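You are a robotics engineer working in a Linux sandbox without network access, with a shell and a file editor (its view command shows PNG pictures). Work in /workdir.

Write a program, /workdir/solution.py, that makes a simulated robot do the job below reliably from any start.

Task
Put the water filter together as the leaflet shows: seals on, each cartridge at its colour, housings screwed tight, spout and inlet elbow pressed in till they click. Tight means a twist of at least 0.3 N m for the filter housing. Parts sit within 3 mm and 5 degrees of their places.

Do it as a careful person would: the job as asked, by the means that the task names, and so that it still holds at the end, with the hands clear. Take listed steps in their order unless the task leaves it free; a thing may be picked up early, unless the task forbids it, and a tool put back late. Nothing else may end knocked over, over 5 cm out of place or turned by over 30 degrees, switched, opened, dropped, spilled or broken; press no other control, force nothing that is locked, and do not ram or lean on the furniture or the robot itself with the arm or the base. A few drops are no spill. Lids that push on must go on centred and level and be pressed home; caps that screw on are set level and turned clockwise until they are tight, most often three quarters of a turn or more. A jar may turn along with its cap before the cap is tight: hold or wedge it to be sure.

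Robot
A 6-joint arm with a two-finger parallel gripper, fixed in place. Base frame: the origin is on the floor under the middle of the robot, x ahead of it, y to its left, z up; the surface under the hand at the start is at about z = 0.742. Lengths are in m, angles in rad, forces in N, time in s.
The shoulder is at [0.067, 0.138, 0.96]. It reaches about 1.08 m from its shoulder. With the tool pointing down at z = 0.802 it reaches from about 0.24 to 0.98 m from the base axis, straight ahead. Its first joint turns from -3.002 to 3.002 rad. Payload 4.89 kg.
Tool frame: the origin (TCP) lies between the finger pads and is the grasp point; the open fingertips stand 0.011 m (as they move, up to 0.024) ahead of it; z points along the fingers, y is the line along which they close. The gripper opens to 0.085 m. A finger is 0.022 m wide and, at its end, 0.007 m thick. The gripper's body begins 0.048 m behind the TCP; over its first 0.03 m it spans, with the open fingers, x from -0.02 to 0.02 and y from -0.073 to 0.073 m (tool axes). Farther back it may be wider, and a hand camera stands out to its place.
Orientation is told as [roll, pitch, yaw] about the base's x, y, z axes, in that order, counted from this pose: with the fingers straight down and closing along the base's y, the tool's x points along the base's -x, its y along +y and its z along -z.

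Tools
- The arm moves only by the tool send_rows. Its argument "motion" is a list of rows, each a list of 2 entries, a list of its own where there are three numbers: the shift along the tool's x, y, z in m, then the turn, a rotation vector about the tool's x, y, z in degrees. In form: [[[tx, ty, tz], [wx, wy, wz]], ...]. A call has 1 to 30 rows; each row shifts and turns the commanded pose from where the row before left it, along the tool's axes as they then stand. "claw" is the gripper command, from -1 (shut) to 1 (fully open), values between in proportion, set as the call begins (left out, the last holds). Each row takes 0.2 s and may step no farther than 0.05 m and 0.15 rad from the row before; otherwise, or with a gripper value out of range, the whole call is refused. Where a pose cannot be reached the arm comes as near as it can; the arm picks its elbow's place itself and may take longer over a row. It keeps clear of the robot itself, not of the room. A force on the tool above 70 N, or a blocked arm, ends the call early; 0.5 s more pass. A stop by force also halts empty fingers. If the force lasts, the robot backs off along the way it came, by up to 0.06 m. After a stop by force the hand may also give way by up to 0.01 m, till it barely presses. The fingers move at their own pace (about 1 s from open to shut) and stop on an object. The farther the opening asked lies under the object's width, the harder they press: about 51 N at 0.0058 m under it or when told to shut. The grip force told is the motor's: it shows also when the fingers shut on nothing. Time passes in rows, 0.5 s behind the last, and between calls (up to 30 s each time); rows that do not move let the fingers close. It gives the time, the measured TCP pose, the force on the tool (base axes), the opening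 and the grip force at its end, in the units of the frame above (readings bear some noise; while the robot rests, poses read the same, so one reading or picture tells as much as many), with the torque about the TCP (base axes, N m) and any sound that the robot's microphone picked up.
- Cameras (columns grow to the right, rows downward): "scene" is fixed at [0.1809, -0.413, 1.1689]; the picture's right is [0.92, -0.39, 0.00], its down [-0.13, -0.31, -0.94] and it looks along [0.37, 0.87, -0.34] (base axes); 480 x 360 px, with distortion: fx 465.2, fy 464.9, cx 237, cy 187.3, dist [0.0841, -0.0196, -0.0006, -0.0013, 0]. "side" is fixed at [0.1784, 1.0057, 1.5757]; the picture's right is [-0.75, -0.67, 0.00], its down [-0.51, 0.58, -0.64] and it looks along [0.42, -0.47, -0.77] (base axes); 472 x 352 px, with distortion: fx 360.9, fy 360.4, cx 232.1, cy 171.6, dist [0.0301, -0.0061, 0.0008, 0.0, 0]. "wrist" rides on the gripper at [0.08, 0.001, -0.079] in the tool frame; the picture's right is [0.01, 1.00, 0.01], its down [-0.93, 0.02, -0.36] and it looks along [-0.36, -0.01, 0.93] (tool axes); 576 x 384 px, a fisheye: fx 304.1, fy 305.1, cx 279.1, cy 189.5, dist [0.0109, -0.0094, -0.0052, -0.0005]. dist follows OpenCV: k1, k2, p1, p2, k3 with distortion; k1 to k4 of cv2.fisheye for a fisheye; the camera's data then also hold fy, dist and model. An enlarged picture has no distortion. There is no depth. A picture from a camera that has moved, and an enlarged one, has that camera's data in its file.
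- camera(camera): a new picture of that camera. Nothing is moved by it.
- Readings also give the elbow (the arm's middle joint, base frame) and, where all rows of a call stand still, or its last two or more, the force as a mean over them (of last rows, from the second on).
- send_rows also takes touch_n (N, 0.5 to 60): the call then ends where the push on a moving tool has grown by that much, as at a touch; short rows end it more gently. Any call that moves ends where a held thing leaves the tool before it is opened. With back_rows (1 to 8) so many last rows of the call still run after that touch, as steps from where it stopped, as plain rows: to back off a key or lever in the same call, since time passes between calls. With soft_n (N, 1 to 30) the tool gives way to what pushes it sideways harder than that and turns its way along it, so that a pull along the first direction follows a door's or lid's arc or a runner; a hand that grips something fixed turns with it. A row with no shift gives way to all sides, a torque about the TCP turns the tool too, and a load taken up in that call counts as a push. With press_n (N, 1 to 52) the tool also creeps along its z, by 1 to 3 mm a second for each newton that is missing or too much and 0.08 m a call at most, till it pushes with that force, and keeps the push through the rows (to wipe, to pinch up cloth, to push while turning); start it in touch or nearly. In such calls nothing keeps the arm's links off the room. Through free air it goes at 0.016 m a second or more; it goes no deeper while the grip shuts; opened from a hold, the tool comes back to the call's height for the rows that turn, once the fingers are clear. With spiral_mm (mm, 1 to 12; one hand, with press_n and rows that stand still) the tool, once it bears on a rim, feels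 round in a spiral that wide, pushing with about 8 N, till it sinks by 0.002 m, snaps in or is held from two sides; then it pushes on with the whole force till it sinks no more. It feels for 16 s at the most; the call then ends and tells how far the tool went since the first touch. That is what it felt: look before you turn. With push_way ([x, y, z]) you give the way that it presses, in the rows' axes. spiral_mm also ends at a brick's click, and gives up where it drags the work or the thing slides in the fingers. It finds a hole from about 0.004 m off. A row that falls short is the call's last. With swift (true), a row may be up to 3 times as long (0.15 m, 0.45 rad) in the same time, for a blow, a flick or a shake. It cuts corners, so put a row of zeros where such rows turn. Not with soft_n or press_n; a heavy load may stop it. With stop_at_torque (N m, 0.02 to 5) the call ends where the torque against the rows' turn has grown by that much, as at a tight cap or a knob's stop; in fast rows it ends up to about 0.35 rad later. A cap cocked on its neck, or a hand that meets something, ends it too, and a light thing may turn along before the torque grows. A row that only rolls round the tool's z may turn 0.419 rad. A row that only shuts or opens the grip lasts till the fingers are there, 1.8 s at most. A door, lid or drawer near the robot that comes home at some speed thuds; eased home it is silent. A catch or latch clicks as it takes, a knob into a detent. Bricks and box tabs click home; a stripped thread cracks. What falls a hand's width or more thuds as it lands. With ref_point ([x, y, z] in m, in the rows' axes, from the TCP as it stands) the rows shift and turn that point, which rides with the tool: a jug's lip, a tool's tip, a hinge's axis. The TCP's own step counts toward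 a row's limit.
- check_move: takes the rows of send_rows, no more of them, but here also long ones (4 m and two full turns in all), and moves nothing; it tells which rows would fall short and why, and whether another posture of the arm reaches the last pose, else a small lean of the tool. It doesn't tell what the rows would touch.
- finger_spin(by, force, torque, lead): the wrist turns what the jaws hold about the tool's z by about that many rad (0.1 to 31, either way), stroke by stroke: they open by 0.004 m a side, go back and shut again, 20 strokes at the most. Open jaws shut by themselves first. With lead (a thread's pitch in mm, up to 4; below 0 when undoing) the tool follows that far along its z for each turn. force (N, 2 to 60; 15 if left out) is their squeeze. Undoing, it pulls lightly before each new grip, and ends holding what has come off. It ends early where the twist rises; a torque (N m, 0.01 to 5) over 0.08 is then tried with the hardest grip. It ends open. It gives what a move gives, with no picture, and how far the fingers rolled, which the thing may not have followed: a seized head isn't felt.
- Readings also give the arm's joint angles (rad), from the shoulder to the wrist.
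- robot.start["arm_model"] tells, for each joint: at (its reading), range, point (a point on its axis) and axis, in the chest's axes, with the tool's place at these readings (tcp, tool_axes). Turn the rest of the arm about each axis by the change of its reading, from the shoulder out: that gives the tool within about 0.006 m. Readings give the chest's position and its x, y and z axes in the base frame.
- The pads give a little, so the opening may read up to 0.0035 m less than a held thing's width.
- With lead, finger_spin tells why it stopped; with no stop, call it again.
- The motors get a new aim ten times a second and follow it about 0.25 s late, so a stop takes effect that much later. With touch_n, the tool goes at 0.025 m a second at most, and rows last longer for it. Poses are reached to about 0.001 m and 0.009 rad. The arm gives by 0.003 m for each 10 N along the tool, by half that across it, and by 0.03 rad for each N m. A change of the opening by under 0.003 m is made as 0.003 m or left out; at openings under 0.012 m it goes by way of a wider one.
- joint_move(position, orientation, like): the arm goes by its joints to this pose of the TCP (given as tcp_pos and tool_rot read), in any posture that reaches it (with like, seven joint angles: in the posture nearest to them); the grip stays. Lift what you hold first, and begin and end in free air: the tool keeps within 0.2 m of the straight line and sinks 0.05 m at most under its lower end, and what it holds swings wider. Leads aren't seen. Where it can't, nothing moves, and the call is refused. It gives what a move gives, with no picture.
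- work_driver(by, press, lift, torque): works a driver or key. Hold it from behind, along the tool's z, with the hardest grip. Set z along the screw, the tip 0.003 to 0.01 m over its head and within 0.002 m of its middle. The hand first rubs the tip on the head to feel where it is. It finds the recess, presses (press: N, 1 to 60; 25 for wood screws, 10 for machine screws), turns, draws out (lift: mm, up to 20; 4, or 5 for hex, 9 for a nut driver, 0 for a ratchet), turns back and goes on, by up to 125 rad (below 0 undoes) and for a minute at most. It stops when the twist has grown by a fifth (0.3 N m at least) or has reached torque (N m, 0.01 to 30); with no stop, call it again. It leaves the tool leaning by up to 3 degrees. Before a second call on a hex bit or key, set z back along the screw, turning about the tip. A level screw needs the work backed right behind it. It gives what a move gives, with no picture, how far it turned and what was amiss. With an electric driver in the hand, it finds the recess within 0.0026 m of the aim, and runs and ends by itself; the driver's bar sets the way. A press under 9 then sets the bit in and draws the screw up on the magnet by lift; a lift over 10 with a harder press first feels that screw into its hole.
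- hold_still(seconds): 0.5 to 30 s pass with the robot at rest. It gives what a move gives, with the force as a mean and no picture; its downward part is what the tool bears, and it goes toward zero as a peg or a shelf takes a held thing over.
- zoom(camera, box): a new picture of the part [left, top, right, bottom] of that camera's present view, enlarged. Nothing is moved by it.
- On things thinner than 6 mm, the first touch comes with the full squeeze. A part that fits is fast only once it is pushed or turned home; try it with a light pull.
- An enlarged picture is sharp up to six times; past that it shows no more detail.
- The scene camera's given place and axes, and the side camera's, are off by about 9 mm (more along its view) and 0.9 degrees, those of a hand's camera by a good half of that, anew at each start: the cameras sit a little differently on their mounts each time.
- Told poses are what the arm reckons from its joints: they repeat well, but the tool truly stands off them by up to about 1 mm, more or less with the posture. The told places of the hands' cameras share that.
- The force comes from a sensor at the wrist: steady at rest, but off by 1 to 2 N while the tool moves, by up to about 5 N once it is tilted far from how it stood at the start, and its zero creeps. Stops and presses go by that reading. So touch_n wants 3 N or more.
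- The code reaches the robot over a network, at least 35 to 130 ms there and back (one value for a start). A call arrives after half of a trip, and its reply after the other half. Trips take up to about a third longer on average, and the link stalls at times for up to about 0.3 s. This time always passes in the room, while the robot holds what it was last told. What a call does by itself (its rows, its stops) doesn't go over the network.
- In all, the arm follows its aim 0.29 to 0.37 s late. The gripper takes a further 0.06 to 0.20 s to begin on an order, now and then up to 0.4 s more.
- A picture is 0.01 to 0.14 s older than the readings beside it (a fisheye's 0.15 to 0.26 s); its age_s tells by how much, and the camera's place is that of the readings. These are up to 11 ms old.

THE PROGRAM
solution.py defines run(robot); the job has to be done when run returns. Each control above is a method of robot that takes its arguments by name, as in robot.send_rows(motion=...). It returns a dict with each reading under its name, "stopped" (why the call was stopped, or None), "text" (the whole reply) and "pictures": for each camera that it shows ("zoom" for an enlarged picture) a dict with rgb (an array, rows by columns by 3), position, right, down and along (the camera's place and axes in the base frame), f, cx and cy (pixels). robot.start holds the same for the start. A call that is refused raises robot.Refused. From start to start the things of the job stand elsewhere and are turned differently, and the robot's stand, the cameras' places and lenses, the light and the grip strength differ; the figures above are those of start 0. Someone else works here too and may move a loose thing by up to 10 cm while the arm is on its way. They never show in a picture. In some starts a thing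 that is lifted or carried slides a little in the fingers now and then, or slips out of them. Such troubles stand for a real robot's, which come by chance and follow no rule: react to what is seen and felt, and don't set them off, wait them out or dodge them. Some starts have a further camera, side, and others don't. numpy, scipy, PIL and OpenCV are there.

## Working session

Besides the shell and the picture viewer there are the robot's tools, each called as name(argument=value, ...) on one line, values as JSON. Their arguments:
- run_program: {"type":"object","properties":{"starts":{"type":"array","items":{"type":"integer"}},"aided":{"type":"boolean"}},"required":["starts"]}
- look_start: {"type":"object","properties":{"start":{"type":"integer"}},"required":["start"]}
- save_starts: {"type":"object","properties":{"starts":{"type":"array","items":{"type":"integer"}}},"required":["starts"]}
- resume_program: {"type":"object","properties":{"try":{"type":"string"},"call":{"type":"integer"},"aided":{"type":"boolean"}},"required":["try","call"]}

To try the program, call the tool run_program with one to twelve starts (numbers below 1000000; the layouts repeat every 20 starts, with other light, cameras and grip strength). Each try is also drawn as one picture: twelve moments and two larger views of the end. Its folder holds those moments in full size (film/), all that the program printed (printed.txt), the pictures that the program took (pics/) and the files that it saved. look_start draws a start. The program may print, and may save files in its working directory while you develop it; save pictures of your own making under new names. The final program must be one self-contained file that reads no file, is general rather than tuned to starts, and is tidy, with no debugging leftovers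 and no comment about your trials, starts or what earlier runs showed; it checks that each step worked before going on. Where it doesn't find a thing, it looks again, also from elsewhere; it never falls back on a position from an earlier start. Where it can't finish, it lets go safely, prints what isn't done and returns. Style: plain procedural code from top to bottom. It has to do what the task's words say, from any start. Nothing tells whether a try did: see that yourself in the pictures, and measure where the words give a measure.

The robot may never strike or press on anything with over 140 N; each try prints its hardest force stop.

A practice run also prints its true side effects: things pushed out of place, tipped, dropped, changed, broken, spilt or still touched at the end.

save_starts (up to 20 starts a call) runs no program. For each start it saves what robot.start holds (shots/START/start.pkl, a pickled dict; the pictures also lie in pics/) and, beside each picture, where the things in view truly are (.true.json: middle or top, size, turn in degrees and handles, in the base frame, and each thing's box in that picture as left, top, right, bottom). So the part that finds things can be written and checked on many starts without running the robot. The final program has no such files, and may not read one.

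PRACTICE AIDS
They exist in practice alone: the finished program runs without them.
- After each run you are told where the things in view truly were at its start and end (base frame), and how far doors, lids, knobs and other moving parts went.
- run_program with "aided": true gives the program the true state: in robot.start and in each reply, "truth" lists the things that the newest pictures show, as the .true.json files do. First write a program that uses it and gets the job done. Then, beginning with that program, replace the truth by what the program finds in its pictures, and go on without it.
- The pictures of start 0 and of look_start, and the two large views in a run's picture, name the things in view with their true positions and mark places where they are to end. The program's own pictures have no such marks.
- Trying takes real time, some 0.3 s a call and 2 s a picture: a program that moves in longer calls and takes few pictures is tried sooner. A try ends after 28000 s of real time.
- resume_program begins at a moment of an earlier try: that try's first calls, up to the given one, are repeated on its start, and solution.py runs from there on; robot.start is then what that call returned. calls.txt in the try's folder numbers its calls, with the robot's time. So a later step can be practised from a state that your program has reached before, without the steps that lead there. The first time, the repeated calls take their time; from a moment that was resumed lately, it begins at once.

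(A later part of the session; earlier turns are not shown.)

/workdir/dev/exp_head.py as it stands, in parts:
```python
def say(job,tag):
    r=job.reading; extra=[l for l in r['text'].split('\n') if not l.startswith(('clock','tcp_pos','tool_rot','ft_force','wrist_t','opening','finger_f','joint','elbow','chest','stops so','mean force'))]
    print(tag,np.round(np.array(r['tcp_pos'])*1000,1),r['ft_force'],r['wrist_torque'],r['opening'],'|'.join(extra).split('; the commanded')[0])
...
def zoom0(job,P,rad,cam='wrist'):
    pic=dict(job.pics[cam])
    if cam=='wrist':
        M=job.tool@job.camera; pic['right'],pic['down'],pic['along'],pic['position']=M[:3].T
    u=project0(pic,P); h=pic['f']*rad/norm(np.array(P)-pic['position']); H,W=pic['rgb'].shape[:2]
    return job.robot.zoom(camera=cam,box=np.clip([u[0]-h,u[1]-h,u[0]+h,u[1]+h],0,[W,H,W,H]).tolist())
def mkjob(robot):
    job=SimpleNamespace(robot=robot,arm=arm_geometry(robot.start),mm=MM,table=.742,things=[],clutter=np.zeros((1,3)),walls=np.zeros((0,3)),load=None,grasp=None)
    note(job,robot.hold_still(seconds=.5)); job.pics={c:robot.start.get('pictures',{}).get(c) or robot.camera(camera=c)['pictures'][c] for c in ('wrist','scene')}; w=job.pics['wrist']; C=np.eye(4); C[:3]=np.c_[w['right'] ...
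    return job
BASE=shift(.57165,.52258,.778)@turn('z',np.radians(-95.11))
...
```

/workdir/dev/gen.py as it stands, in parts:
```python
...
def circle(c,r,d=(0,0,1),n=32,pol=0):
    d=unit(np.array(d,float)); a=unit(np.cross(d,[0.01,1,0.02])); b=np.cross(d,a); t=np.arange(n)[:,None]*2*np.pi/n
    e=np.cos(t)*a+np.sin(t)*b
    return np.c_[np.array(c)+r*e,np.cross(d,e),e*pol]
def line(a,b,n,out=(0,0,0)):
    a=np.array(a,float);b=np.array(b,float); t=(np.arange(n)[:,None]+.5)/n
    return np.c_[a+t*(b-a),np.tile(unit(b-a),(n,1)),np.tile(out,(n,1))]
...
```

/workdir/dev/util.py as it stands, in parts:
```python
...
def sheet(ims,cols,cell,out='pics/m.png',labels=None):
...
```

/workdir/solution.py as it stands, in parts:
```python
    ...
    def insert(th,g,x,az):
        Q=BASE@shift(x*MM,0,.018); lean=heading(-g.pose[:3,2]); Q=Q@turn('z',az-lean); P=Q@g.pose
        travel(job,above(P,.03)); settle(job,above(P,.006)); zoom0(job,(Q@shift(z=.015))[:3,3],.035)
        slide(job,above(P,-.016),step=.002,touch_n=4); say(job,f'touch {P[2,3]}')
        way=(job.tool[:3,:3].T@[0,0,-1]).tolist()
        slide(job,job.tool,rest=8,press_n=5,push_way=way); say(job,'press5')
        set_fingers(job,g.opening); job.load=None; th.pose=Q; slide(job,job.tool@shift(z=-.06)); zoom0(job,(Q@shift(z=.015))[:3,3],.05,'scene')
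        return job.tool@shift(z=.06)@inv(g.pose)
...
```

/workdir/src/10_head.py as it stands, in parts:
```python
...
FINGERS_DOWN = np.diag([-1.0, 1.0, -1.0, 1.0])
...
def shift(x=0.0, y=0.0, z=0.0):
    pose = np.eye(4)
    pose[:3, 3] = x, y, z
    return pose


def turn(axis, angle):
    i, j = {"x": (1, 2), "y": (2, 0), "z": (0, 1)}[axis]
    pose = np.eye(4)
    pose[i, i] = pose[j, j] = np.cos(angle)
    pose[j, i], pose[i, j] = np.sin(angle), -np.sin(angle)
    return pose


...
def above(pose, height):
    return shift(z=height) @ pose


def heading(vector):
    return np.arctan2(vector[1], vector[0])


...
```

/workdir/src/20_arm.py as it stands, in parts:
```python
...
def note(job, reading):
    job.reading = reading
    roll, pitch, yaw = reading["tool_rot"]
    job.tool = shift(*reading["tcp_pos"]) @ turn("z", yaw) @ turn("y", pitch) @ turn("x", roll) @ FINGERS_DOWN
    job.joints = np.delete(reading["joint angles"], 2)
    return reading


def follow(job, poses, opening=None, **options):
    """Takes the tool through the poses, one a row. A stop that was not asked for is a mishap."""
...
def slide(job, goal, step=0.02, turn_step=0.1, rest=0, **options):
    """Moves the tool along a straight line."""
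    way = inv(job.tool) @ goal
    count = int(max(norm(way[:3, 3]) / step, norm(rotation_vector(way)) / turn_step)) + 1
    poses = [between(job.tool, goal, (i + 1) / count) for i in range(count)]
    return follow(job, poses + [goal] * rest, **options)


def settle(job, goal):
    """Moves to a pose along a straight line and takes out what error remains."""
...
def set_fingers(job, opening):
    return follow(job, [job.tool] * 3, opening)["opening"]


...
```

View /workdir/runs/013_start0/film.png

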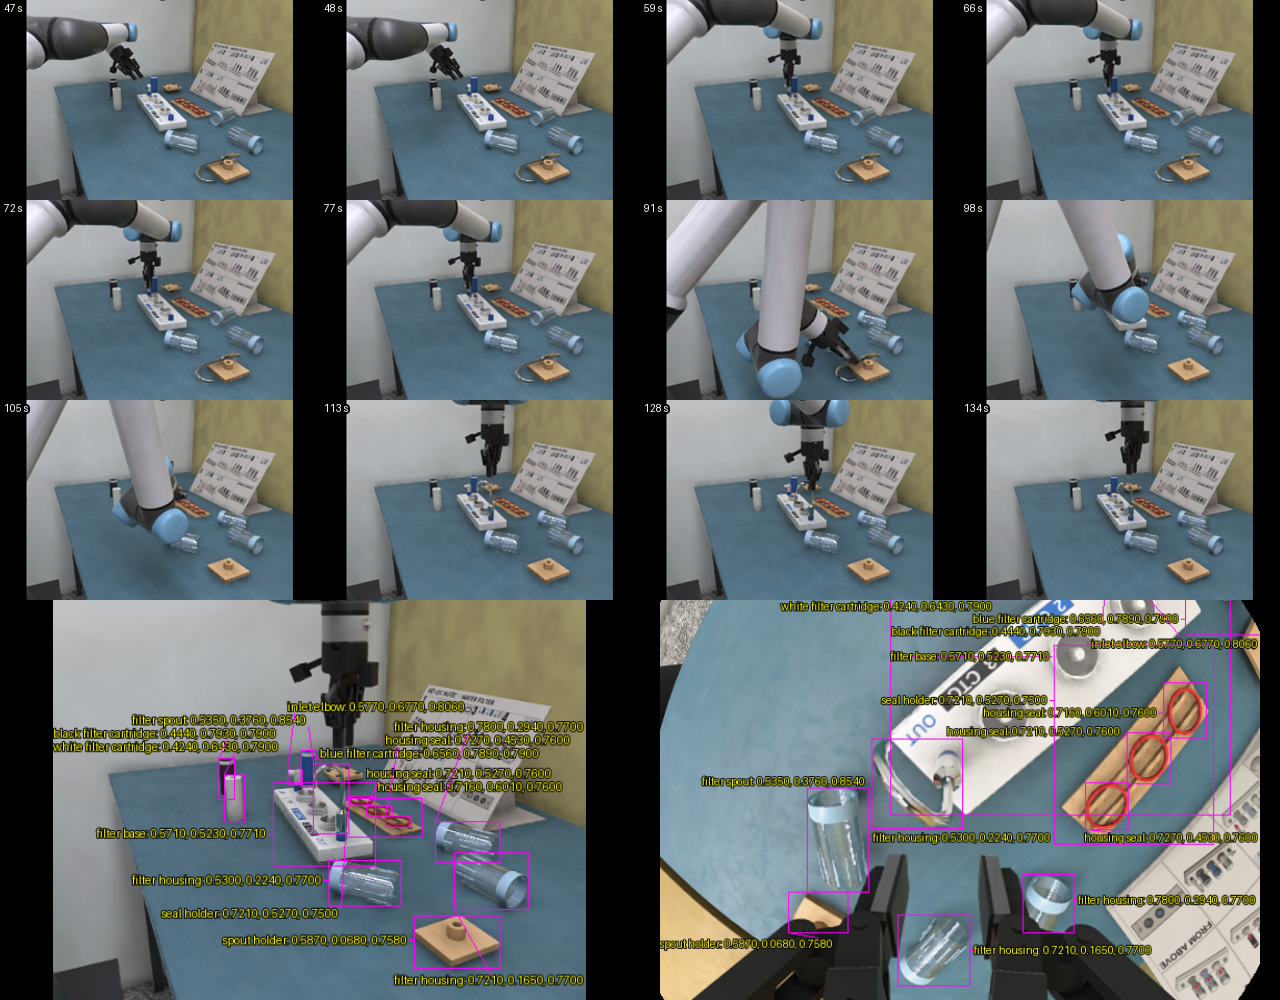

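```bash
cd /workdir && cat dev/gen.py dev/util.py dev/mont.py; sed -n 1,40p dev/mot0.py; ls runs; cat runs/010_start0/calls.txt | tail -30; cat runs/010_start0/printed.txt
```

```text
# general (slow) edge fitter for measuring shapes; mm in object frame
import sys; sys.path.insert(0,'dev')
from util import *; from mot0 import *
from scipy.optimize import least_squares
def corrected(pic,h):
    A=np.array([pic['right'],pic['down'],pic['along']]); q=dict(pic)
    q['position']=pic['position']+A.T@h[:3]; q['right'],q['down'],q['along']=Rot.from_rotvec(h[3:6]).as_matrix()@A
    if len(h)>6: q['f']=pic['f']*(1+h[6]); q['fy']=pic.get('fy',pic['f'])*(1+h[6])
    return q
def unit(v): return v/np.linalg.norm(v,axis=-1,keepdims=True)
def circle(c,r,d=(0,0,1),n=32,pol=0):
    d=unit(np.array(d,float)); a=unit(np.cross(d,[0.01,1,0.02])); b=np.cross(d,a); t=np.arange(n)[:,None]*2*np.pi/n
    e=np.cos(t)*a+np.sin(t)*b
    return np.c_[np.array(c)+r*e,np.cross(d,e),e*pol]
def line(a,b,n,out=(0,0,0)):
    a=np.array(a,float);b=np.array(b,float); t=(np.arange(n)[:,None]+.5)/n
    return np.c_[a+t*(b-a),np.tile(unit(b-a),(n,1)),np.tile(out,(n,1))]
def sides(a,b,ra,rb,eye,n=8,pol=0):
    a=np.array(a,float);b=np.array(b,float); L=np.linalg.norm(b-a); d=(b-a)/L; v=eye-a; vp=v-d*(v@d)
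    c=np.clip((ra+(rb-ra)/L*(v@d))/np.linalg.norm(vp),-1,1); e1=unit(vp); e2=np.cross(d,e1)
    return np.vstack([line(a+ra*e,b+rb*e,n,e*pol) for e in (c*e1+np.sqrt(1-c*c)*e2,c*e1-np.sqrt(1-c*c)*e2)])
def hidden(P,eye,cones):
    Q=P[:,None]+unit(eye-P)[:,None]*np.geomspace(0.7,70,40)[:,None]; h=np.zeros(len(P),bool)
    for a,b,ra,rb,ri in cones:
        a=np.array(a,float);b=np.array(b,float); L=np.linalg.norm(b-a); d=(b-a)/L; t=(Q-a)@d; r=np.sqrt(np.maximum(((Q-a)**2).sum(-1)-t*t,0))
        h|=((t>.05)&(t<L-.05)&(r<ra+(rb-ra)*t/L-.05)&(r>ri+.05)).any(1)
    return h
def fit(pics,model,par,free,widths=(4,2,1,.6,.6),draw=None,hfree=False,h=np.zeros(6),perview=False,minedge=2):
    names=list(free); x=np.r_[[par[k] for k in names],h*1000 if hfree else []]
    nx=len(x)
    if perview: x=np.r_[x,np.zeros(2*len(pics))]
    def un(x):
        p=dict(par); p.update(zip(names,x)); return p,(x[len(names):nx]/1000 if hfree else h)
    def px(x,i,full=False):
        p,hh=un(x); q=corrected(pics[i],hh)
        if perview: q['position']=q['position']+(x[nx+2*i]*q['right']+x[nx+2*i+1]*q['down'])/1000
        R=Rot.from_euler('ZYX',[p['yaw'],p.get('pitch',0),p.get('roll',0)],degrees=True).as_matrix()@p.get('R0',np.eye(3)); o=np.array([p['x'],p['y'],p['z']])/1000
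        eye=(q['position']-o)@R*1000; E,cones=model(p,eye); W=lambda P:P@R.T/1000+o
        u=project(q,W(E[:,:3]))
        if not full: return u
        t=project(q,W(E[:,:3]+.1*E[:,3:6]))-u; n=unit(t)@[[0,1],[-1,0]]; pol=np.sign(((project(q,W(E[:,:3]+.1*E[:,6:9]))-u)*n).sum(1))
        return u,n,pol,~hidden(E[:,:3],eye,cones),q['f']/np.linalg.norm(eye)
    for w in widths:
        obs=[]
        for i,pic in enumerate(pics):
            u,n,pol,vis,k=px(x,i,True); img=cv2.GaussianBlur(pic['rgb'].astype(np.float32),(0,0),0.8)
            m=int(max(3,w*k)); s=np.arange(-m-1,m+2); t=n@[[0,1],[-1,0]]
            prof=sum(cv2.remap(img,(u[:,None]+s[:,None]*n[:,None]+j*t[:,None]).astype(np.float32),None,cv2.INTER_LINEAR) for j in (-2,0,2))/3
            g=(prof[:,2:]-prof[:,:-2])/2; g=np.where(pol[:,None]!=0,g.mean(2)*pol[:,None],np.sqrt((g**2).mean(2)))
            pk=(g[:,1:-1]>=g[:,2:])&(g[:,1:-1]>=g[:,:-2]); sc=pk*np.sqrt(np.maximum(g[:,1:-1],0))*np.exp(-.5*(s[2:-2]/m/.7)**2)
            j=sc.argmax(1)+1; r=np.arange(len(u)); a,b,c=g[r,j-1],g[r,j],g[r,j+1]
            d=s[j+1]+.5*(a-c)/np.minimum(a-2*b+c,-1e-6); H,Wd=img.shape[:2]
            ok=vis&(b>minedge)&(sc.max(1)>0)&(u>m+2).all(1)&(u<[Wd-m-3,H-m-3]).all(1)
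            obs.append((ok,n[ok],(u+d[:,None]*n)[ok],k))
        res=lambda x:np.concatenate([((px(x,i)[ok]-v)*n).sum(1)/k for i,(ok,n,v,k) in enumerate(obs)]+[(x-x0)*.003,x[nx:]*.2])
        x0=x.copy(); r0=res(x); J=np.array([(res(x+e*1e-3)-r0)/1e-3 for e in np.eye(len(x))]).T; dx=0*x
        for sc in np.geomspace(w,w/4,12):
            wt=1/(1+((r0+J@dx)/sc)**2); dx=-np.linalg.solve(J.T@(J*wt[:,None]),J.T@(wt*r0))
        x=x+dx
    p,hh=un(x); print(np.round(Rot.from_matrix(Rot.from_euler('ZYX',[p['yaw'],p.get('pitch',0),p.get('roll',0)],degrees=True).as_matrix()@p.get('R0',np.eye(3))).as_rotvec(),4)); print({k:round(float(p[k]),2) for k in names},np.round(hh*1000,2))
    print('med',np.round([np.median(np.abs(((px(x,i)[ok]-v)*n).sum(1)/k)) for i,(ok,n,v,k) in enumerate(obs)],2))
    if perview: print(np.round(x[nx:],2))
    if draw is not None:
        ims=[]
        for i in draw:
            u,n,pol,vis,k=px(x,i,True); im=pics[i]['rgb'].copy(); dots(im,u[vis],(255,0,0),1.2); ims.append(im)
        sheet(ims,3,576)
    return p,hh
import json, glob, numpy as np, cv2, os
def loadpic(f):
    d=json.load(open(f[:-4]+'.json'))
    for k in ('position','right','down','along','dist'):
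        if k in d: d[k]=np.array(d[k],float)
    d['rgb']=cv2.imread(f)[:,:,::-1].copy(); d['file']=f
    return d
def sheet(ims,cols,cell,out='pics/m.png',labels=None):
    H=max(int(round(im.shape[0]*cell/max(im.shape[:2]))) for im in ims); o=[]
    for i,im in enumerate(ims):
        im=np.clip(im,0,255).astype(np.uint8)
        if im.ndim==2: im=np.dstack([im]*3)
        s=cell/max(im.shape[:2]); im=cv2.resize(im,(int(round(im.shape[1]*s)),int(round(im.shape[0]*s))),interpolation=cv2.INTER_AREA if s<1 else cv2.INTER_LINEAR)
        c=np.zeros((H,cell,3),np.uint8); c[:im.shape[0],:im.shape[1]]=im
        if labels: cv2.putText(c,str(labels[i]),(3,14),0,0.45,(255,255,0),1)
        o.append(c)
    while len(o)%cols: o.append(o[0]*0)
    cv2.imwrite(out,np.vstack([np.hstack(o[i:i+cols]) for i in range(0,len(o),cols)])[:,:,::-1])
def dots(im,u,col=(255,0,255),r=1):
    for p in np.reshape(u,(-1,2)):
        if np.all(np.abs(p)<5000): cv2.circle(im,(int(round(p[0]*16)),int(round(p[1]*16))),int(r*16),col,-1,cv2.LINE_AA,4)
    return im
import sys, cv2, numpy as np
# mont.py out cols cell files...
out=sys.argv[1]; cols=int(sys.argv[2]); cell=int(sys.argv[3])
ims=[]
fs=sys.argv[4:]
raw=[cv2.imread(f) for f in fs]
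H=max(int(round(im.shape[0]*cell/max(im.shape[:2]))) for im in raw)
for f,im in zip(fs,raw):
    s=cell/max(im.shape[:2]); im=cv2.resize(im,(int(round(im.shape[1]*s)),int(round(im.shape[0]*s))),interpolation=cv2.INTER_AREA if s<1 else cv2.INTER_CUBIC)
    c=np.zeros((H,cell,3),np.uint8); c[:im.shape[0],:im.shape[1]]=im
    cv2.putText(c,f.split('/')[-1][:-4] if len(set(x.rsplit('/',1)[0] for x in fs))==1 else f.split('/')[1]+' '+f.split('/')[-1][:-4],(3,14),0,0.5,(0,255,255),1)
    ims.append(c)
while len(ims)%cols: ims.append(ims[0]*0)
cv2.imwrite(out,np.vstack([np.hstack(ims[i:i+cols]) for i in range(0,len(ims),cols)]))
import numpy as np, cv2, pickle
from scipy.spatial.transform import Rotation as Rot
DOWN = np.diag([-1.0, 1.0, -1.0])
S = {}
def pose_of(r):
    return np.array(r["tcp_pos"], float), Rot.from_euler("xyz", r["tool_rot"]).as_matrix() @ DOWN
def rz(a): return Rot.from_euler('z',a).as_matrix()
def ry(a): return Rot.from_euler('y',a).as_matrix()
def rx(a): return Rot.from_euler('x',a).as_matrix()
def go(robot, p, R, step=0.04, **kw):
    p=np.array(p,float)
    for it in range(6):
        p0, R0 = pose_of(S['r'])
        rv = Rot.from_matrix(R0.T @ R).as_rotvec()
        n = int(max(1, np.ceil(np.linalg.norm(p - p0) / step), np.ceil(np.linalg.norm(rv) / 0.14)))
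        rows = []
        for i in range(min(n,30)):
            Ri = R0 @ Rot.from_rotvec(rv * i / n).as_matrix()
            rows.append([(Ri.T @ (p - p0) / n).tolist(), np.degrees(rv / n).tolist()])
        S['r'] = robot.send_rows(motion=rows, **kw)
        if n<=30 or S['r']['stopped']: break
    return S['r']
def project(pic, P):
    P = np.asarray(P, float)
    q = (P - pic["position"]) @ np.array([pic["right"], pic["down"], pic["along"]]).T
    f = np.array([pic["f"], pic.get("fy", pic["f"])])
    if pic.get("model") == "fisheye":
        r = np.hypot(q[..., 0], q[..., 1]) + 1e-12
        t = np.arctan2(r, q[..., 2]); k = pic["dist"]
        xy = q[..., :2] * (t * (1 + k[0]*t**2 + k[1]*t**4 + k[2]*t**6 + k[3]*t**8) / r)[..., None]
    else:
        xy = q[..., :2] / q[..., 2:]
        if 'dist' in pic:
            k=pic['dist']; r2=(xy**2).sum(-1,keepdims=True); xy=xy*(1+k[0]*r2+k[1]*r2**2)
    return xy * f + [pic["cx"], pic["cy"]]
def camnow(robot,cam='wrist'):
    pic=dict(robot.start['pictures'][cam])
    if cam=='wrist':
        p0,R0=pose_of(robot.start); p,R=pose_of(S['r']); M=R@R0.T
        pic['position']=p+M@(pic['position']-p0)
002_start0
003_start0
004_start0
005_start0
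006_start0
007_start0
008_start0
009_start0
010_start0
011_start0
012_start0
013_start0
35 56.0 s send_rows
36 56.0 s zoom
37 61.5 s send_rows
38 62.5 s send_rows
39 63.4 s send_rows
40 64.2 s send_rows
41 64.3 s zoom
42 65.7 s send_rows
43 66.6 s send_rows
44 66.6 s zoom
45 68.1 s send_rows
46 69.8 s send_rows
47 71.2 s send_rows
48 71.2 s zoom
49 78.0 s send_rows
50 79.7 s send_rows
51 81.1 s send_rows
52 82.0 s send_rows
53 82.8 s send_rows
54 84.7 s send_rows
55 86.5 s send_rows
56 88.6 s send_rows
57 90.7 s send_rows
58 92.8 s send_rows
59 94.9 s send_rows
60 96.9 s send_rows
61 99.0 s send_rows
62 101.0 s send_rows
63 103.1 s send_rows
64 103.1 s zoom
wall [698.4 526.  781.3] [3.5, -0.9, 10.8] [0.07, -0.13, -0.03] 0.006 
touch seal [571.7 523.  803.9] [-0.7, -0.3, 1.3] [0.0, -0.07, 0.02] 0.0489 stopped in row 2: the force on the tool changed by as much as was asked
press seal [572.3 523.2 803. ] [-3.7, -6.2, 28.7] [-0.12, 0.31, 0.05] 0.0507 
cart [423.7 642.9 826.1] [-0.1, 0.3, 0.2] [-0.03, 0.01, 0.01] 0.0348 
cart touch (862) [572.2 523.3 872.7] [0.6, 0.6, -3.1] [0.01, -0.04, 0.0] 0.0348 stopped in row 2: the force on the tool changed by as much as was asked
press [572.1 523.  862.2] [-6.1, -5.2, 25.6] [-0.06, 0.21, 0.02] 0.0348 
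ease [572.  523.  862.2] [-0.3, -0.3, 0.8] [0.06, 0.0, 0.03] 0.0348 
[-0.09287257  0.64565696  1.78635846  1.79712986  1.07217194  0.57581395] 0.011577062759941081
housing [546.1 205.1 772. ] [-0.5, 0.9, -0.3] [-0.03, -0.04, -0.04] 0.0543 
[[0.036, -3.0], [0.037, -2.5], [0.037, -2.0], [0.037, -1.5], [0.036, -1.0], [0.036, -0.5], [0.035, 0.0], [0.035, 0.5], [0.034, 1.0], [0.034, 1.5], [-2.004, 2.0], [-2.005, 2.5], [-2.005, 3.0]]
touch 0.8551213203435597 [569.7 523.9 867.8] [-1.2, -1.8, 0.3] [0.14, -0.16, 0.29] 0.0543 stopped in row 2: the force on the tool changed by as much as was asked
regrip [571.8 522.5 887.3] [2.0, -1.2, 0.1] [-0.01, -0.07, 0.02] 0.054 
[ 0.611  0.67   1.332  1.995  1.569 -2.681]
press [571.8 522.5 887.3] [-0.5, -5.2, 7.7] [-0.04, 0.06, 0.03] 0.054 
turn -1.984 [571.8 522.5 887. ] [1.3, -2.1, 7.6] [-0.02, 0.03, 0.06] 0.054 
turn -1.285 [571.7 522.8 886.4] [1.2, -2.2, 7.7] [0.16, -0.09, 0.05] 0.054 
turn -0.585 [571.8 522.8 886.1] [0.7, -1.9, 7.3] [0.17, -0.13, 0.06] 0.054 
turn 0.113 [571.8 522.7 885.7] [1.3, -1.7, 7.8] [-0.1, -0.19, 0.06] 0.054 
turn 0.817 [571.8 522.6 885.3] [1.1, -1.5, 7.3] [-0.13, -0.22, 0.04] 0.054 
turn 1.52 [571.9 522.5 885.1] [0.8, -1.2, 7.8] [-0.19, -0.22, 0.06] 0.054 
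turn 2.218 [571.9 522.6 884.8] [-0.8, -4.5, 7.6] [-0.14, -0.21, 0.06] 0.054 
turn 2.92 [571.7 522.6 884.5] [0.1, -4.6, 7.8] [-0.01, 0.08, 0.06] 0.054 
```

```bash
cd /workdir
cat src/10_head.py src/20_arm.py src/50_grasp.py dev/exp_head.py > solution.py; cat >> solution.py <<'E'
def run(robot):
    job=mkjob(robot); say(job,'start'); print(job.reading.keys())
    for i in range(3):
        note(job,robot.finger_spin(by=9,force=30,torque=0.5,lead=3)); say(job,'spin'); print(job.reading['clock'],job.joints)
    set_fingers(job,.07); P=job.tool@turn('z',-job.joints[5]*.5-1); slide(job,P); settle(job,P); set_fingers(job,0); say(job,'grip')
    for i in range(8):
        slide(job,job.tool@turn('z',.05),rest=2,stop_at_torque=.6); say(job,'turn %.3f'%job.joints[5])
    zoom0(job,BASE[:3,3],.07,'scene')
    set_fingers(job,.07); slide(job,above(job.tool,.05))
E
```

```text
(no output)
```

resume_program(try="010_start0", call=64, aided=true)

```text
start 0: the program ran to its end; ended at 203 s after 20 calls; force stops 0; side effects: none; picture: runs/014_start0/film.png
truly, at the start (base frame, m): filter base middle [0.572, 0.523, 0.771], turned -95.0 degrees; housing seal middle [0.716, 0.601, 0.76], turned -86.0 degrees; white filter cartridge middle [0.424, 0.643, 0.79], turned 133.0 degrees; housing seal middle [0.721, 0.527, 0.76], turned -86.0 degrees; blue filter cartridge middle [0.656, 0.789, 0.79], turned 106.0 degrees; housing seal middle [0.727, 0.453, 0.76], turned -86.0 degrees; black filter cartridge middle [0.444, 0.793, 0.79], turned -148.0 degrees; filter housing middle [0.53, 0.224, 0.77], turned -73.0 degrees; filter housing middle [0.721, 0.165, 0.77], turned 101.0 degrees; filter housing middle [0.776, 0.351, 0.77], turned 17.0 degrees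; filter spout middle [0.566, 0.072, 0.76], turned -130.0 degrees; inlet elbow middle [0.813, 0.673, 0.751], turned 128.0 degrees; spout holder middle [0.587, 0.068, 0.758], turned 96.0 degrees
truly, at the end (base frame, m): filter base middle [0.572, 0.523, 0.771], turned -113.0 degrees; housing seal middle [0.72, 0.6, 0.76], turned -87.0 degrees; white filter cartridge middle [0.572, 0.523, 0.826], turned 142.0 degrees; housing seal middle [0.571, 0.523, 0.781], turned -114.0 degrees; blue filter cartridge middle [0.656, 0.789, 0.79], turned 106.0 degrees; housing seal middle [0.727, 0.452, 0.76], turned -87.0 degrees; black filter cartridge middle [0.444, 0.793, 0.79], turned -148.0 degrees; filter housing middle [0.572, 0.523, 0.836], turned -112.0 degrees; filter housing middle [0.721, 0.165, 0.77], turned 101.0 degrees; filter housing middle [0.776, 0.351, 0.77], turned 17.0 degrees; filter spout middle [0.566, 0.072, 0.76], turned -130.0 degrees; inlet elbow middle [0.813, 0.673, 0.751], turned 128.0 degrees; seal holder middle [0.724, 0.526, 0.75], turned -87.0 degrees; elbow holder middle [0.755, 0.786, 0.758], turned 95.0 degrees; leaflet middle [0.95, 0.565, 0.867], turned -87.0 degrees
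start [571.7 522.4 884.4] [-0.4, -4.7, 7.9] [0.0, 0.01, 0.06] 0.054 
dict_keys(['stopped', 'text', 'clock', 'tcp_pos', 'tool_rot', 'ft_force', 'mean force', 'wrist_torque', 'opening', 'finger_force', 'joint angles', 'elbow', 'chest position', 'chest axes', 'truth', 'pictures'])
spin [571.5 522.3 882. ] [-0.1, 0.0, 0.0] [-0.02, -0.01, 0.02] 0.0669 fingers rolled: 9.006|strokes: 4
145.2 [0.611 0.667 1.354 2.035 1.571 2.489]
spin [572.2 522.7 881.4] [-0.4, -0.2, 0.1] [0.02, -0.07, 0.02] 0.0672 fingers rolled: 2.007|strokes: 3|stopped: the twist at the wrist rose to the torque asked for
172.0 [0.613 0.674 1.34  2.016 1.574 0.911]
spin [572.5 522.7 881.8] [-0.8, -0.2, 0.1] [0.01, -0.11, 0.02] 0.0672 fingers rolled: 0.0|strokes: 2|stopped: the twist at the wrist rose to the torque asked for
185.0 [0.613 0.674 1.34  2.014 1.573 0.976]
grip [572.3 522.9 882.1] [-3.3, 1.1, 0.2] [-0.05, -0.11, -0.02] 0.0543 
turn -0.494 [572.2 522.8 882.1] [-1.0, -0.4, -0.2] [0.04, -0.05, 0.01] 0.0543 stopped in row 3: the torque grew by the amount asked
turn -0.485 [572.2 522.9 882.1] [-0.5, 0.8, 0.0] [-0.03, -0.1, -0.14] 0.0543 stopped in row 3: the torque grew by the amount asked
turn -0.476 [572.3 523.  882.1] [-0.3, 0.8, 0.3] [-0.03, -0.08, -0.13] 0.054 stopped in row 3: the torque grew by the amount asked
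turn -0.466 [572.3 523.1 882.1] [-0.4, 0.6, 0.2] [0.01, -0.08, -0.2] 0.054 stopped in row 3: the torque grew by the amount asked
turn -0.461 [572.4 523.2 882.1] [-0.8, 0.2, 0.0] [0.0, -0.12, 0.06] 0.054 stopped in row 3: the torque grew by the amount asked
turn -0.447 [572.4 523.3 882.1] [-0.3, 0.6, 0.0] [-0.06, -0.02, -0.3] 0.054 stopped in row 3: the torque grew by the amount asked
turn -0.438 [572.5 523.4 882.1] [-0.4, -0.1, 0.0] [0.04, -0.09, -0.03] 0.054 stopped in row 3: the torque grew by the amount asked
turn -0.424 [572.2 523.3 882.2] [-0.5, 0.3, 0.2] [0.0, -0.07, -0.34] 0.054 stopped in row 3: the torque grew by the amount asked
```

```bash
cd /workdir && tail -21 runs/014_start0/calls.txt | head -7
cat src/10_head.py src/20_arm.py src/50_grasp.py dev/exp_head.py > solution.py; cat >> solution.py <<'E'
def run(robot):
    job=mkjob(robot); say(job,'start')
    P=job.tool@turn('z',-5); slide(job,P,turn_step=.4); settle(job,P); set_fingers(job,0); say(job,'grip')
    slide(job,job.tool,rest=4,press_n=20); say(job,'press')
    for i in range(30):
        slide(job,job.tool@turn('z',.2 if job.reading['wrist_torque'][2]<.12 else .08),turn_step=.04,rest=1,press_n=20); say(job,'turn %.3f'%job.joints[5])
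        if job.reading['wrist_torque'][2]>2.5: break
    set_fingers(job,.07); slide(job,above(job.tool,.05)); zoom0(job,BASE[:3,3],.07,'scene')
E
```

```text
64 103.1 s zoom
65 104.2 s hold_still
66 104.2 s camera
67 104.3 s camera
68 145.2 s finger_spin
69 172.0 s finger_spin
70 185.0 s finger_spin
```

resume_program(try="014_start0", call=68, aided=true)

```text
start 0: the program ran to its end; ended at 183 s after 42 calls; force stops 0; side effects: none; picture: runs/015_start0/film.png
truly, at the start (base frame, m): filter base middle [0.572, 0.523, 0.771], turned -95.0 degrees; housing seal middle [0.716, 0.601, 0.76], turned -86.0 degrees; white filter cartridge middle [0.424, 0.643, 0.79], turned 133.0 degrees; housing seal middle [0.721, 0.527, 0.76], turned -86.0 degrees; blue filter cartridge middle [0.656, 0.789, 0.79], turned 106.0 degrees; housing seal middle [0.727, 0.453, 0.76], turned -86.0 degrees; black filter cartridge middle [0.444, 0.793, 0.79], turned -148.0 degrees; filter housing middle [0.53, 0.224, 0.77], turned -73.0 degrees; filter housing middle [0.721, 0.165, 0.77], turned 101.0 degrees; filter housing middle [0.776, 0.351, 0.77], turned 17.0 degrees; filter spout middle [0.566, 0.072, 0.76], turned -130.0 degrees; inlet elbow middle [0.813, 0.673, 0.751], turned 128.0 degrees; spout holder middle [0.587, 0.068, 0.758], turned 96.0 degrees
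truly, at the end (base frame, m): filter base middle [0.595, 0.489, 0.771], turned -94.0 degrees; housing seal middle [0.716, 0.601, 0.76], turned -86.0 degrees; white filter cartridge middle [0.595, 0.49, 0.826], turned 161.0 degrees; housing seal middle [0.594, 0.49, 0.781], turned -94.0 degrees; blue filter cartridge middle [0.656, 0.789, 0.79], turned 106.0 degrees; housing seal middle [0.727, 0.453, 0.76], turned -86.0 degrees; black filter cartridge middle [0.444, 0.793, 0.79], turned -148.0 degrees; filter housing middle [0.595, 0.489, 0.837], turned 30.0 degrees; filter housing middle [0.721, 0.165, 0.77], turned 101.0 degrees; filter housing middle [0.776, 0.351, 0.77], turned 17.0 degrees; filter spout middle [0.566, 0.072, 0.76], turned -130.0 degrees; inlet elbow middle [0.813, 0.673, 0.751], turned 128.0 degrees; seal holder middle [0.721, 0.527, 0.75], turned -86.0 degrees; leaflet middle [0.95, 0.565, 0.867], turned -87.0 degrees; elbow holder middle [0.755, 0.786, 0.758], turned 95.0 degrees
.4, 7.9, 18.9] [0.25, 0.17, -0.05] 0.054 out of reach, approached as far as the arm can: row 1 (row 1: joint 6 at its end (1 is at the shoulder); short by 0.0 m and 0.035 rad)
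turn 3.065 [587.  500.9 882.4] [-8.6, 10.8, 19.5] [-0.1, 0.14, 0.07] 0.0543 out of reach, approached as far as the arm can: row 1 (row 1: joint 6 at its end (1 is at the shoulder); short by 0.0 m and 0.035 rad)
turn 3.063 [587.5 499.2 882.3] [-8.6, 8.3, 16.8] [0.39, 0.2, -0.01] 0.0543 out of reach, approached as far as the arm can: row 1 (row 1: joint 6 at its end (1 is at the shoulder); short by 0.0 m and 0.035 rad)
turn 3.061 [588.5 498.  882.1] [-7.2, 6.8, 18.3] [-0.23, -0.03, -0.04] 0.054 out of reach, approached as far as the arm can: row 1 (row 1: joint 6 at its end (1 is at the shoulder); short by 0.0 m and 0.035 rad)
turn 3.060 [589.3 496.8 882. ] [-8.0, 9.0, 16.4] [-0.69, -0.41, 0.07] 0.054 out of reach, approached as far as the arm can: row 1 (row 1: joint 6 at its end (1 is at the shoulder); short by 0.0 m and 0.035 rad)
turn 3.065 [590.1 495.4 881.8] [-5.7, 7.7, 17.2] [-0.23, -0.12, -0.04] 0.054 out of reach, approached as far as the arm can: row 1 (row 1: joint 6 at its end (1 is at the shoulder); short by 0.0 m and 0.035 rad)
turn 3.063 [591.1 494.3 881.6] [-8.2, 9.1, 17.3] [-0.58, -0.5, 0.05] 0.054 out of reach, approached as far as the arm can: row 1 (row 1: joint 6 at its end (1 is at the shoulder); short by 0.0 m and 0.035 rad)
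turn 3.061 [591.9 493.5 881.5] [-8.2, 11.4, 16.4] [-0.57, -0.24, 0.06] 0.054 out of reach, approached as far as the arm can: row 1 (row 1: joint 6 at its end (1 is at the shoulder); short by 0.0 m and 0.035 rad)
turn 3.058 [592.7 492.  881.5] [-8.1, 11.4, 17.4] [-0.54, -0.34, 0.07] 0.054 out of reach, approached as far as the arm can: row 1 (row 1: joint 6 at its end (1 is at the shoulder); short by 0.0 m and 0.035 rad)
turn 3.065 [593.4 491.1 881.4] [-8.4, 10.8, 16.9] [-0.29, -0.21, 0.05] 0.054 out of reach, approached as far as the arm can: row 1 (row 1: joint 6 at its end (1 is at the shoulder); short by 0.0 m and 0.035 rad)
turn 3.063 [594.2 489.7 881.2] [-6.0, 7.4, 17.4] [-0.16, -0.1, -0.04] 0.054 out of reach, approached as far as the arm can: row 1 (row 1: joint 6 at its end (1 is at the shoulder); short by 0.0 m and 0.035 rad)
turn 3.061 [594.8 488.7 881.1] [-7.5, 10.7, 16.5] [-0.7, -0.29, 0.05] 0.054 out of reach, approached as far as the arm can: row 1 (row 1: joint 6 at its end (1 is at the shoulder); short by 0.0 m and 0.035 rad)
```

```bash
cd /workdir && cut -c1-110 runs/015_start0/printed.txt | head -12
```

```text
start [571.6 522.1 882.1] [0.0, -0.2, -0.2] [0.02, 0.01, 0.02] 0.0669 
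grip [572.8 520.4 884. ] [-3.5, 3.1, 3.9] [-0.08, 0.1, -0.02] 0.0543 
press [572.8 520.5 884. ] [-8.9, 0.3, 21.7] [-0.06, -0.14, 0.01] 0.0543 
turn 3.060 [572.8 520.4 884. ] [-10.1, 5.1, 19.4] [0.25, 0.11, -0.03] 0.0543 out of reach, approached as far a
turn 3.065 [572.8 520.3 884. ] [-11.0, 7.8, 19.5] [-0.4, 0.0, 0.07] 0.0543 out of reach, approached as far as 
turn 3.065 [572.8 520.3 884. ] [-11.7, 10.3, 20.0] [-0.27, 0.06, 0.01] 0.0543 out of reach, approached as far 
turn 3.063 [573.9 519.4 884. ] [-11.2, 11.1, 20.3] [-0.25, 0.05, -0.05] 0.0543 out of reach, approached as far
turn 3.061 [574.8 518.1 883.9] [-10.9, 11.6, 19.3] [-0.17, -0.05, 0.04] 0.0543 out of reach, approached as far
turn 3.063 [577.6 515.4 883.9] [-6.0, 7.2, 19.3] [0.33, 0.2, -0.05] 0.0543 out of reach, approached as far as 
turn 3.061 [577.7 515.3 883.8] [-7.4, 8.6, 19.5] [-0.49, -0.37, 0.05] 0.0543 out of reach, approached as far a
turn 3.061 [578.4 514.2 883.5] [-6.6, 8.4, 20.5] [0.08, 0.07, -0.05] 0.0543 out of reach, approached as far as
turn 3.065 [578.9 513.  883.5] [-7.1, 8.9, 20.9] [-0.18, -0.06, -0.05] 0.0543 out of reach, approached as far 
```

```bash
cd /workdir && cat src/10_head.py src/20_arm.py src/50_grasp.py dev/exp_head.py > solution.py; cat >> solution.py <<'E'
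def run(robot):
    job=mkjob(robot); P=shift(.57165,.52258,.8825)@turn('z',heading(-job.tool[:3,0]))@FINGERS_DOWN
    follow(job,[P@turn('z',a) for a in np.linspace(0,-5,15)[1:]]); P=P@turn('z',-5); settle(job,P); set_fingers(job,0); say(job,'grip')
    slide(job,P,rest=4,press_n=15); say(job,'press'); a=0
    for i in range(24):
        a+=.3 if job.reading['wrist_torque'][2]<.09 and a<1.1 else .1
        slide(job,above(P,job.tool[2,3]-P[2,3])@turn('z',a),turn_step=.051,rest=1,press_n=15); r=job.reading
        print('%.2f %.1f'%(job.joints[5],job.tool[2,3]*1000),np.round(r['ft_force']),r['wrist_torque'][2],[l for l in r['text'].split('\n') if 'heard' in l])
        if job.reading['wrist_torque'][2]>2.5: break
    set_fingers(job,.07); slide(job,above(job.tool,.05)); slide(job,above(job.tool,-.05),opening=0,touch_n=4); print(job.reading['stopped'],'###',job.reading['text'][-260:])
E
```

```text
(no output)
```

resume_program(try="014_start0", call=68)

```text
start 0: the program ran to its end; ended at 194 s after 34 calls; force stops 0; side effects: lf housing0 is still touched; picture: runs/016_start0/film.png
truly, at the start (base frame, m): filter base middle [0.572, 0.523, 0.771], turned -95.0 degrees; housing seal middle [0.716, 0.601, 0.76], turned -86.0 degrees; white filter cartridge middle [0.424, 0.643, 0.79], turned 133.0 degrees; housing seal middle [0.721, 0.527, 0.76], turned -86.0 degrees; blue filter cartridge middle [0.656, 0.789, 0.79], turned 106.0 degrees; housing seal middle [0.727, 0.453, 0.76], turned -86.0 degrees; black filter cartridge middle [0.444, 0.793, 0.79], turned -148.0 degrees; filter housing middle [0.53, 0.224, 0.77], turned -73.0 degrees; filter housing middle [0.721, 0.165, 0.77], turned 101.0 degrees; filter housing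 middle [0.776, 0.351, 0.77], turned 17.0 degrees; filter spout middle [0.566, 0.072, 0.76], turned -130.0 degrees; inlet elbow middle [0.813, 0.673, 0.751], turned 128.0 degrees; spout holder middle [0.587, 0.068, 0.758], turned 96.0 degrees
truly, at the end (base frame, m): filter base middle [0.57, 0.523, 0.771], turned -96.0 degrees; housing seal middle [0.716, 0.601, 0.76], turned -86.0 degrees; white filter cartridge middle [0.57, 0.523, 0.826], turned 160.0 degrees; housing seal middle [0.569, 0.523, 0.781], turned -96.0 degrees; blue filter cartridge middle [0.656, 0.789, 0.79], turned 106.0 degrees; housing seal middle [0.727, 0.453, 0.76], turned -86.0 degrees; black filter cartridge middle [0.444, 0.793, 0.79], turned -148.0 degrees; filter housing middle [0.57, 0.523, 0.836], turned -95.0 degrees; filter housing middle [0.721, 0.165, 0.77], turned 101.0 degrees; filter housing middle [0.776, 0.351, 0.77], turned 17.0 degrees; filter spout middle [0.566, 0.072, 0.76], turned -130.0 degrees; inlet elbow middle [0.813, 0.673, 0.751], turned 128.0 degrees; seal holder middle [0.721, 0.527, 0.75], turned -86.0 degrees; elbow holder middle [0.755, 0.786, 0.758], turned 95.0 degrees; leaflet middle [0.95, 0.565, 0.867], turned -87.0 degrees
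grip [571.7 522.5 882.9] [-0.3, 0.5, 0.5] [-0.04, -0.05, 0.01] 0.054 
press [571.7 522.5 882.9] [-3.5, -2.1, 15.9] [-0.04, 0.2, -0.01] 0.054 
-2.22 882.8 [-4. -3. 15.] 0.05 []
-1.91 882.6 [-3.  0. 15.] 0.06 []
-1.61 882.5 [-3.  0. 15.] 0.07 []
-1.31 882.3 [-1. -0. 14.] 0.06 []
-1.21 882.0 [-4. -1. 14.] 0.06 []
-1.12 882.0 [-1. -0. 14.] 0.06 []
-1.01 881.9 [-1. -0. 15.] 0.05 []
-0.91 881.9 [ 1.  2. 14.] 0.05 []
-0.81 881.8 [ 3.  2. 14.] 0.07 []
-0.72 881.8 [ 4.  2. 16.] 0.09 []
-0.61 881.7 [ 5.  1. 16.] 0.19 []
-0.52 881.7 [ 5.  1. 14.] 0.26 []
-0.41 881.6 [ 6.  1. 14.] 0.34 []
-0.31 881.6 [ 8.  0. 16.] 0.4 []
-0.23 881.5 [ 7. -1. 16.] 0.71 []
-0.12 880.6 [ 4. -2. 14.] 0.89 []
-0.03 880.1 [ 5. -2. 15.] 1.54 []
0.10 878.9 [ 2. -2. 14.] 1.35 []
0.20 878.1 [ 0. -1. 13.] 1.11 []
0.30 877.2 [-1. -1. 13.] 0.73 []
0.39 876.6 [-1.  1. 13.] 0.55 []
0.46 876.3 [-4. -0. 15.] 1.37 []
0.58 875.4 [-1.  2. 13.] 1.47 []
0.70 874.3 [ 0.  2. 15.] 1.2 []
stopped in row 1: the force on the tool changed by as much as was asked; the commanded pose now lies on the row's line, as far along as the tool got ### 5]
chest position: [-0.0001, -0.0, 0.96]
chest axes: [[1.0, 0.0, 0.0001], [0.0, 1.0, 0.0], [-0.0001, 0.0, 1.0]]
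stopped in row 1: the force on the tool changed by as much as was asked; the commanded pose now lies on the row's line, as far along as the tool got
```

```bash
cd /workdir
python - <<'E'
import json,glob,numpy as np,cv2,pickle,sys
sys.path.insert(0,'dev'); from util import *
print(open(glob.glob('shots/0/pics/*scene.true.json')[0]).read()[:500].replace('\n','').replace('  ',''))
ims=[]
for s in range(20):
    T={}
    for f in glob.glob(f'shots/{s}/pics/*.true.json'):
        d=json.load(open(f)); d=d if isinstance(d,list) else d['things']
        for t in d: T[(t['name'],tuple(t.get('middle',t.get('top'))))]=t
    im=np.full((320,320,3),255,np.uint8); P=lambda p:(int(160-p[1]*150),int(250-p[0]*150))
    cv2.circle(im,P((.06,0)),int(.92*150),(200,200,200),1); cv2.circle(im,P((.06,0)),4,(0,0,0),-1)
    for (n,p),t in T.items():
        col=(255,0,0) if 'housing seal' in n else (0,0,255) if 'cartridge' in n else (0,200,255) if 'filter housing' in n else (200,140,0) if 'holder' in n else (0,160,0) if 'spout' in n else (255,0,255) if 'elbow' in n else (0,0,0)
        if n in('filter base','leaflet'):
            a=np.radians(t.get('turn',t.get('turned',0))); d=np.array([np.cos(a),np.sin(a),0])*.18; cv2.line(im,P(p+d),P(p-d),(90,90,90),12 if 'base' in n else 2)
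        else: cv2.circle(im,P(p),4,col,-1)
    cv2.putText(im,str(s),(5,90),0,.6,(0,0,0),1); ims.append(im[70:300])
sheet(ims,5,320)
E
```

```text
{"time_s": 0.0, "things": [{"name": "filter base", "centre": [0.572, 0.523, 0.771], "size": [0.355, 0.112, 0.058], "yaw": -95.0, "tilt": 0, "foot_top_z": [0.743, 0.8], "box": [198, 163, 290, 239]}, {"name": "housing seal", "centre": [0.716, 0.601, 0.76], "size": [0.055, 0.055, 0.004], "yaw": -86.0, "tilt": 0, "foot_top_z": [0.758, 0.762], "box": [267, 176, 288, 184]}, {"name": "white filter cartridge", "centre": [0.424, 0.643, 0.79], "size": [0.036, 0.036, 0.096], "yaw": 133.0, "tilt": 0, "foot_Traceback (most recent call last):
  File "<stdin>", line 9, in <module>
TypeError: 'NoneType' object is not iterable
```

save_starts(starts=[20,21,28,1008])

```text
shots/20: start.pkl, pics/000_scene.true.json, pics/000_wrist.true.json, pics/000_side.true.json
shots/21: start.pkl, pics/000_scene.true.json, pics/000_wrist.true.json, pics/000_side.true.json
shots/28: start.pkl, pics/000_scene.true.json, pics/000_wrist.true.json, pics/000_side.true.json
shots/1008: start.pkl, pics/000_scene.true.json, pics/000_wrist.true.json, pics/000_side.true.json
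```

```bash
cd /workdir && cat >> dev/util.py <<'E'
def truth_of(s):
    T={}
    for f in glob.glob(f'shots/{s}/pics/*.true.json'):
        for t in json.load(open(f))['things']: T[(t['name'],tuple(t.get('centre',t.get('top'))))]=t
    return list(T.values())
E
python - <<'E'
import json,glob,numpy as np,cv2,pickle,sys
sys.path.insert(0,'dev'); from util import *
for s in (8,28,1008): print([(t['name'][-9:],t['centre'],t['yaw']) for t in truth_of(s) if t['name'] in('filter base','filter spout','inlet elbow','white filter cartridge')],truth_of(s)[0]['size'])
ims=[]
for s in range(20):
    im=np.full((320,320,3),255,np.uint8); P=lambda p:(int(160-p[1]*150),int(250-p[0]*150))
    cv2.circle(im,P((.06,0)),int(.92*150),(200,200,200),1); cv2.circle(im,P((.06,0)),4,(0,0,0),-1)
    for t in truth_of(s):
        n=t['name'];p=np.array(t['centre'])
        col=(255,0,0) if 'housing seal' in n else (0,0,255) if 'cartridge' in n else (0,200,255) if 'filter housing' in n else (200,140,0) if 'holder' in n else (0,160,0) if 'spout' in n else (255,0,255) if 'elbow' in n else (0,0,0)
        if n in('filter base','leaflet'):
            a=np.radians(t['yaw']); d=np.array([np.cos(a),np.sin(a),0])*.15; cv2.line(im,P(p+d),P(p-d),(90,90,90),12 if 'base' in n else 2)
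        else: cv2.circle(im,P(p),4,col,-1)
    cv2.putText(im,str(s),(5,90),0,.6,(0,0,0),1); cv2.rectangle(im,(0,70),(319,299),(0,0,0)); ims.append(im[70:300])
sheet(ims,5,320)
E
python dev/mont.py pics/m2.png 6 320 $(for s in $(seq 0 21) 28 1008; do echo shots/$s/pics/000_scene.png; done)
```

```text
[('lter base', [0.502, 0.069, 0.767], -68.0), ('cartridge', [0.413, 0.353, 0.786], -118.0), ('ter spout', [0.705, -0.074, 0.762], -91.0), ('let elbow', [0.728, 0.322, 0.748], 42.0)] [0.341, 0.107, 0.056]
[('lter base', [0.502, 0.069, 0.767], -68.0), ('cartridge', [0.413, 0.353, 0.786], -118.0), ('ter spout', [0.705, -0.074, 0.762], -91.0), ('let elbow', [0.726, 0.319, 0.748], 56.0)] [0.341, 0.107, 0.056]
[('lter base', [0.502, 0.069, 0.767], -68.0), ('cartridge', [0.414, 0.353, 0.786], -118.0), ('ter spout', [0.705, -0.074, 0.762], -96.0), ('let elbow', [0.729, 0.325, 0.748], 49.0)] [0.341, 0.107, 0.056]
```

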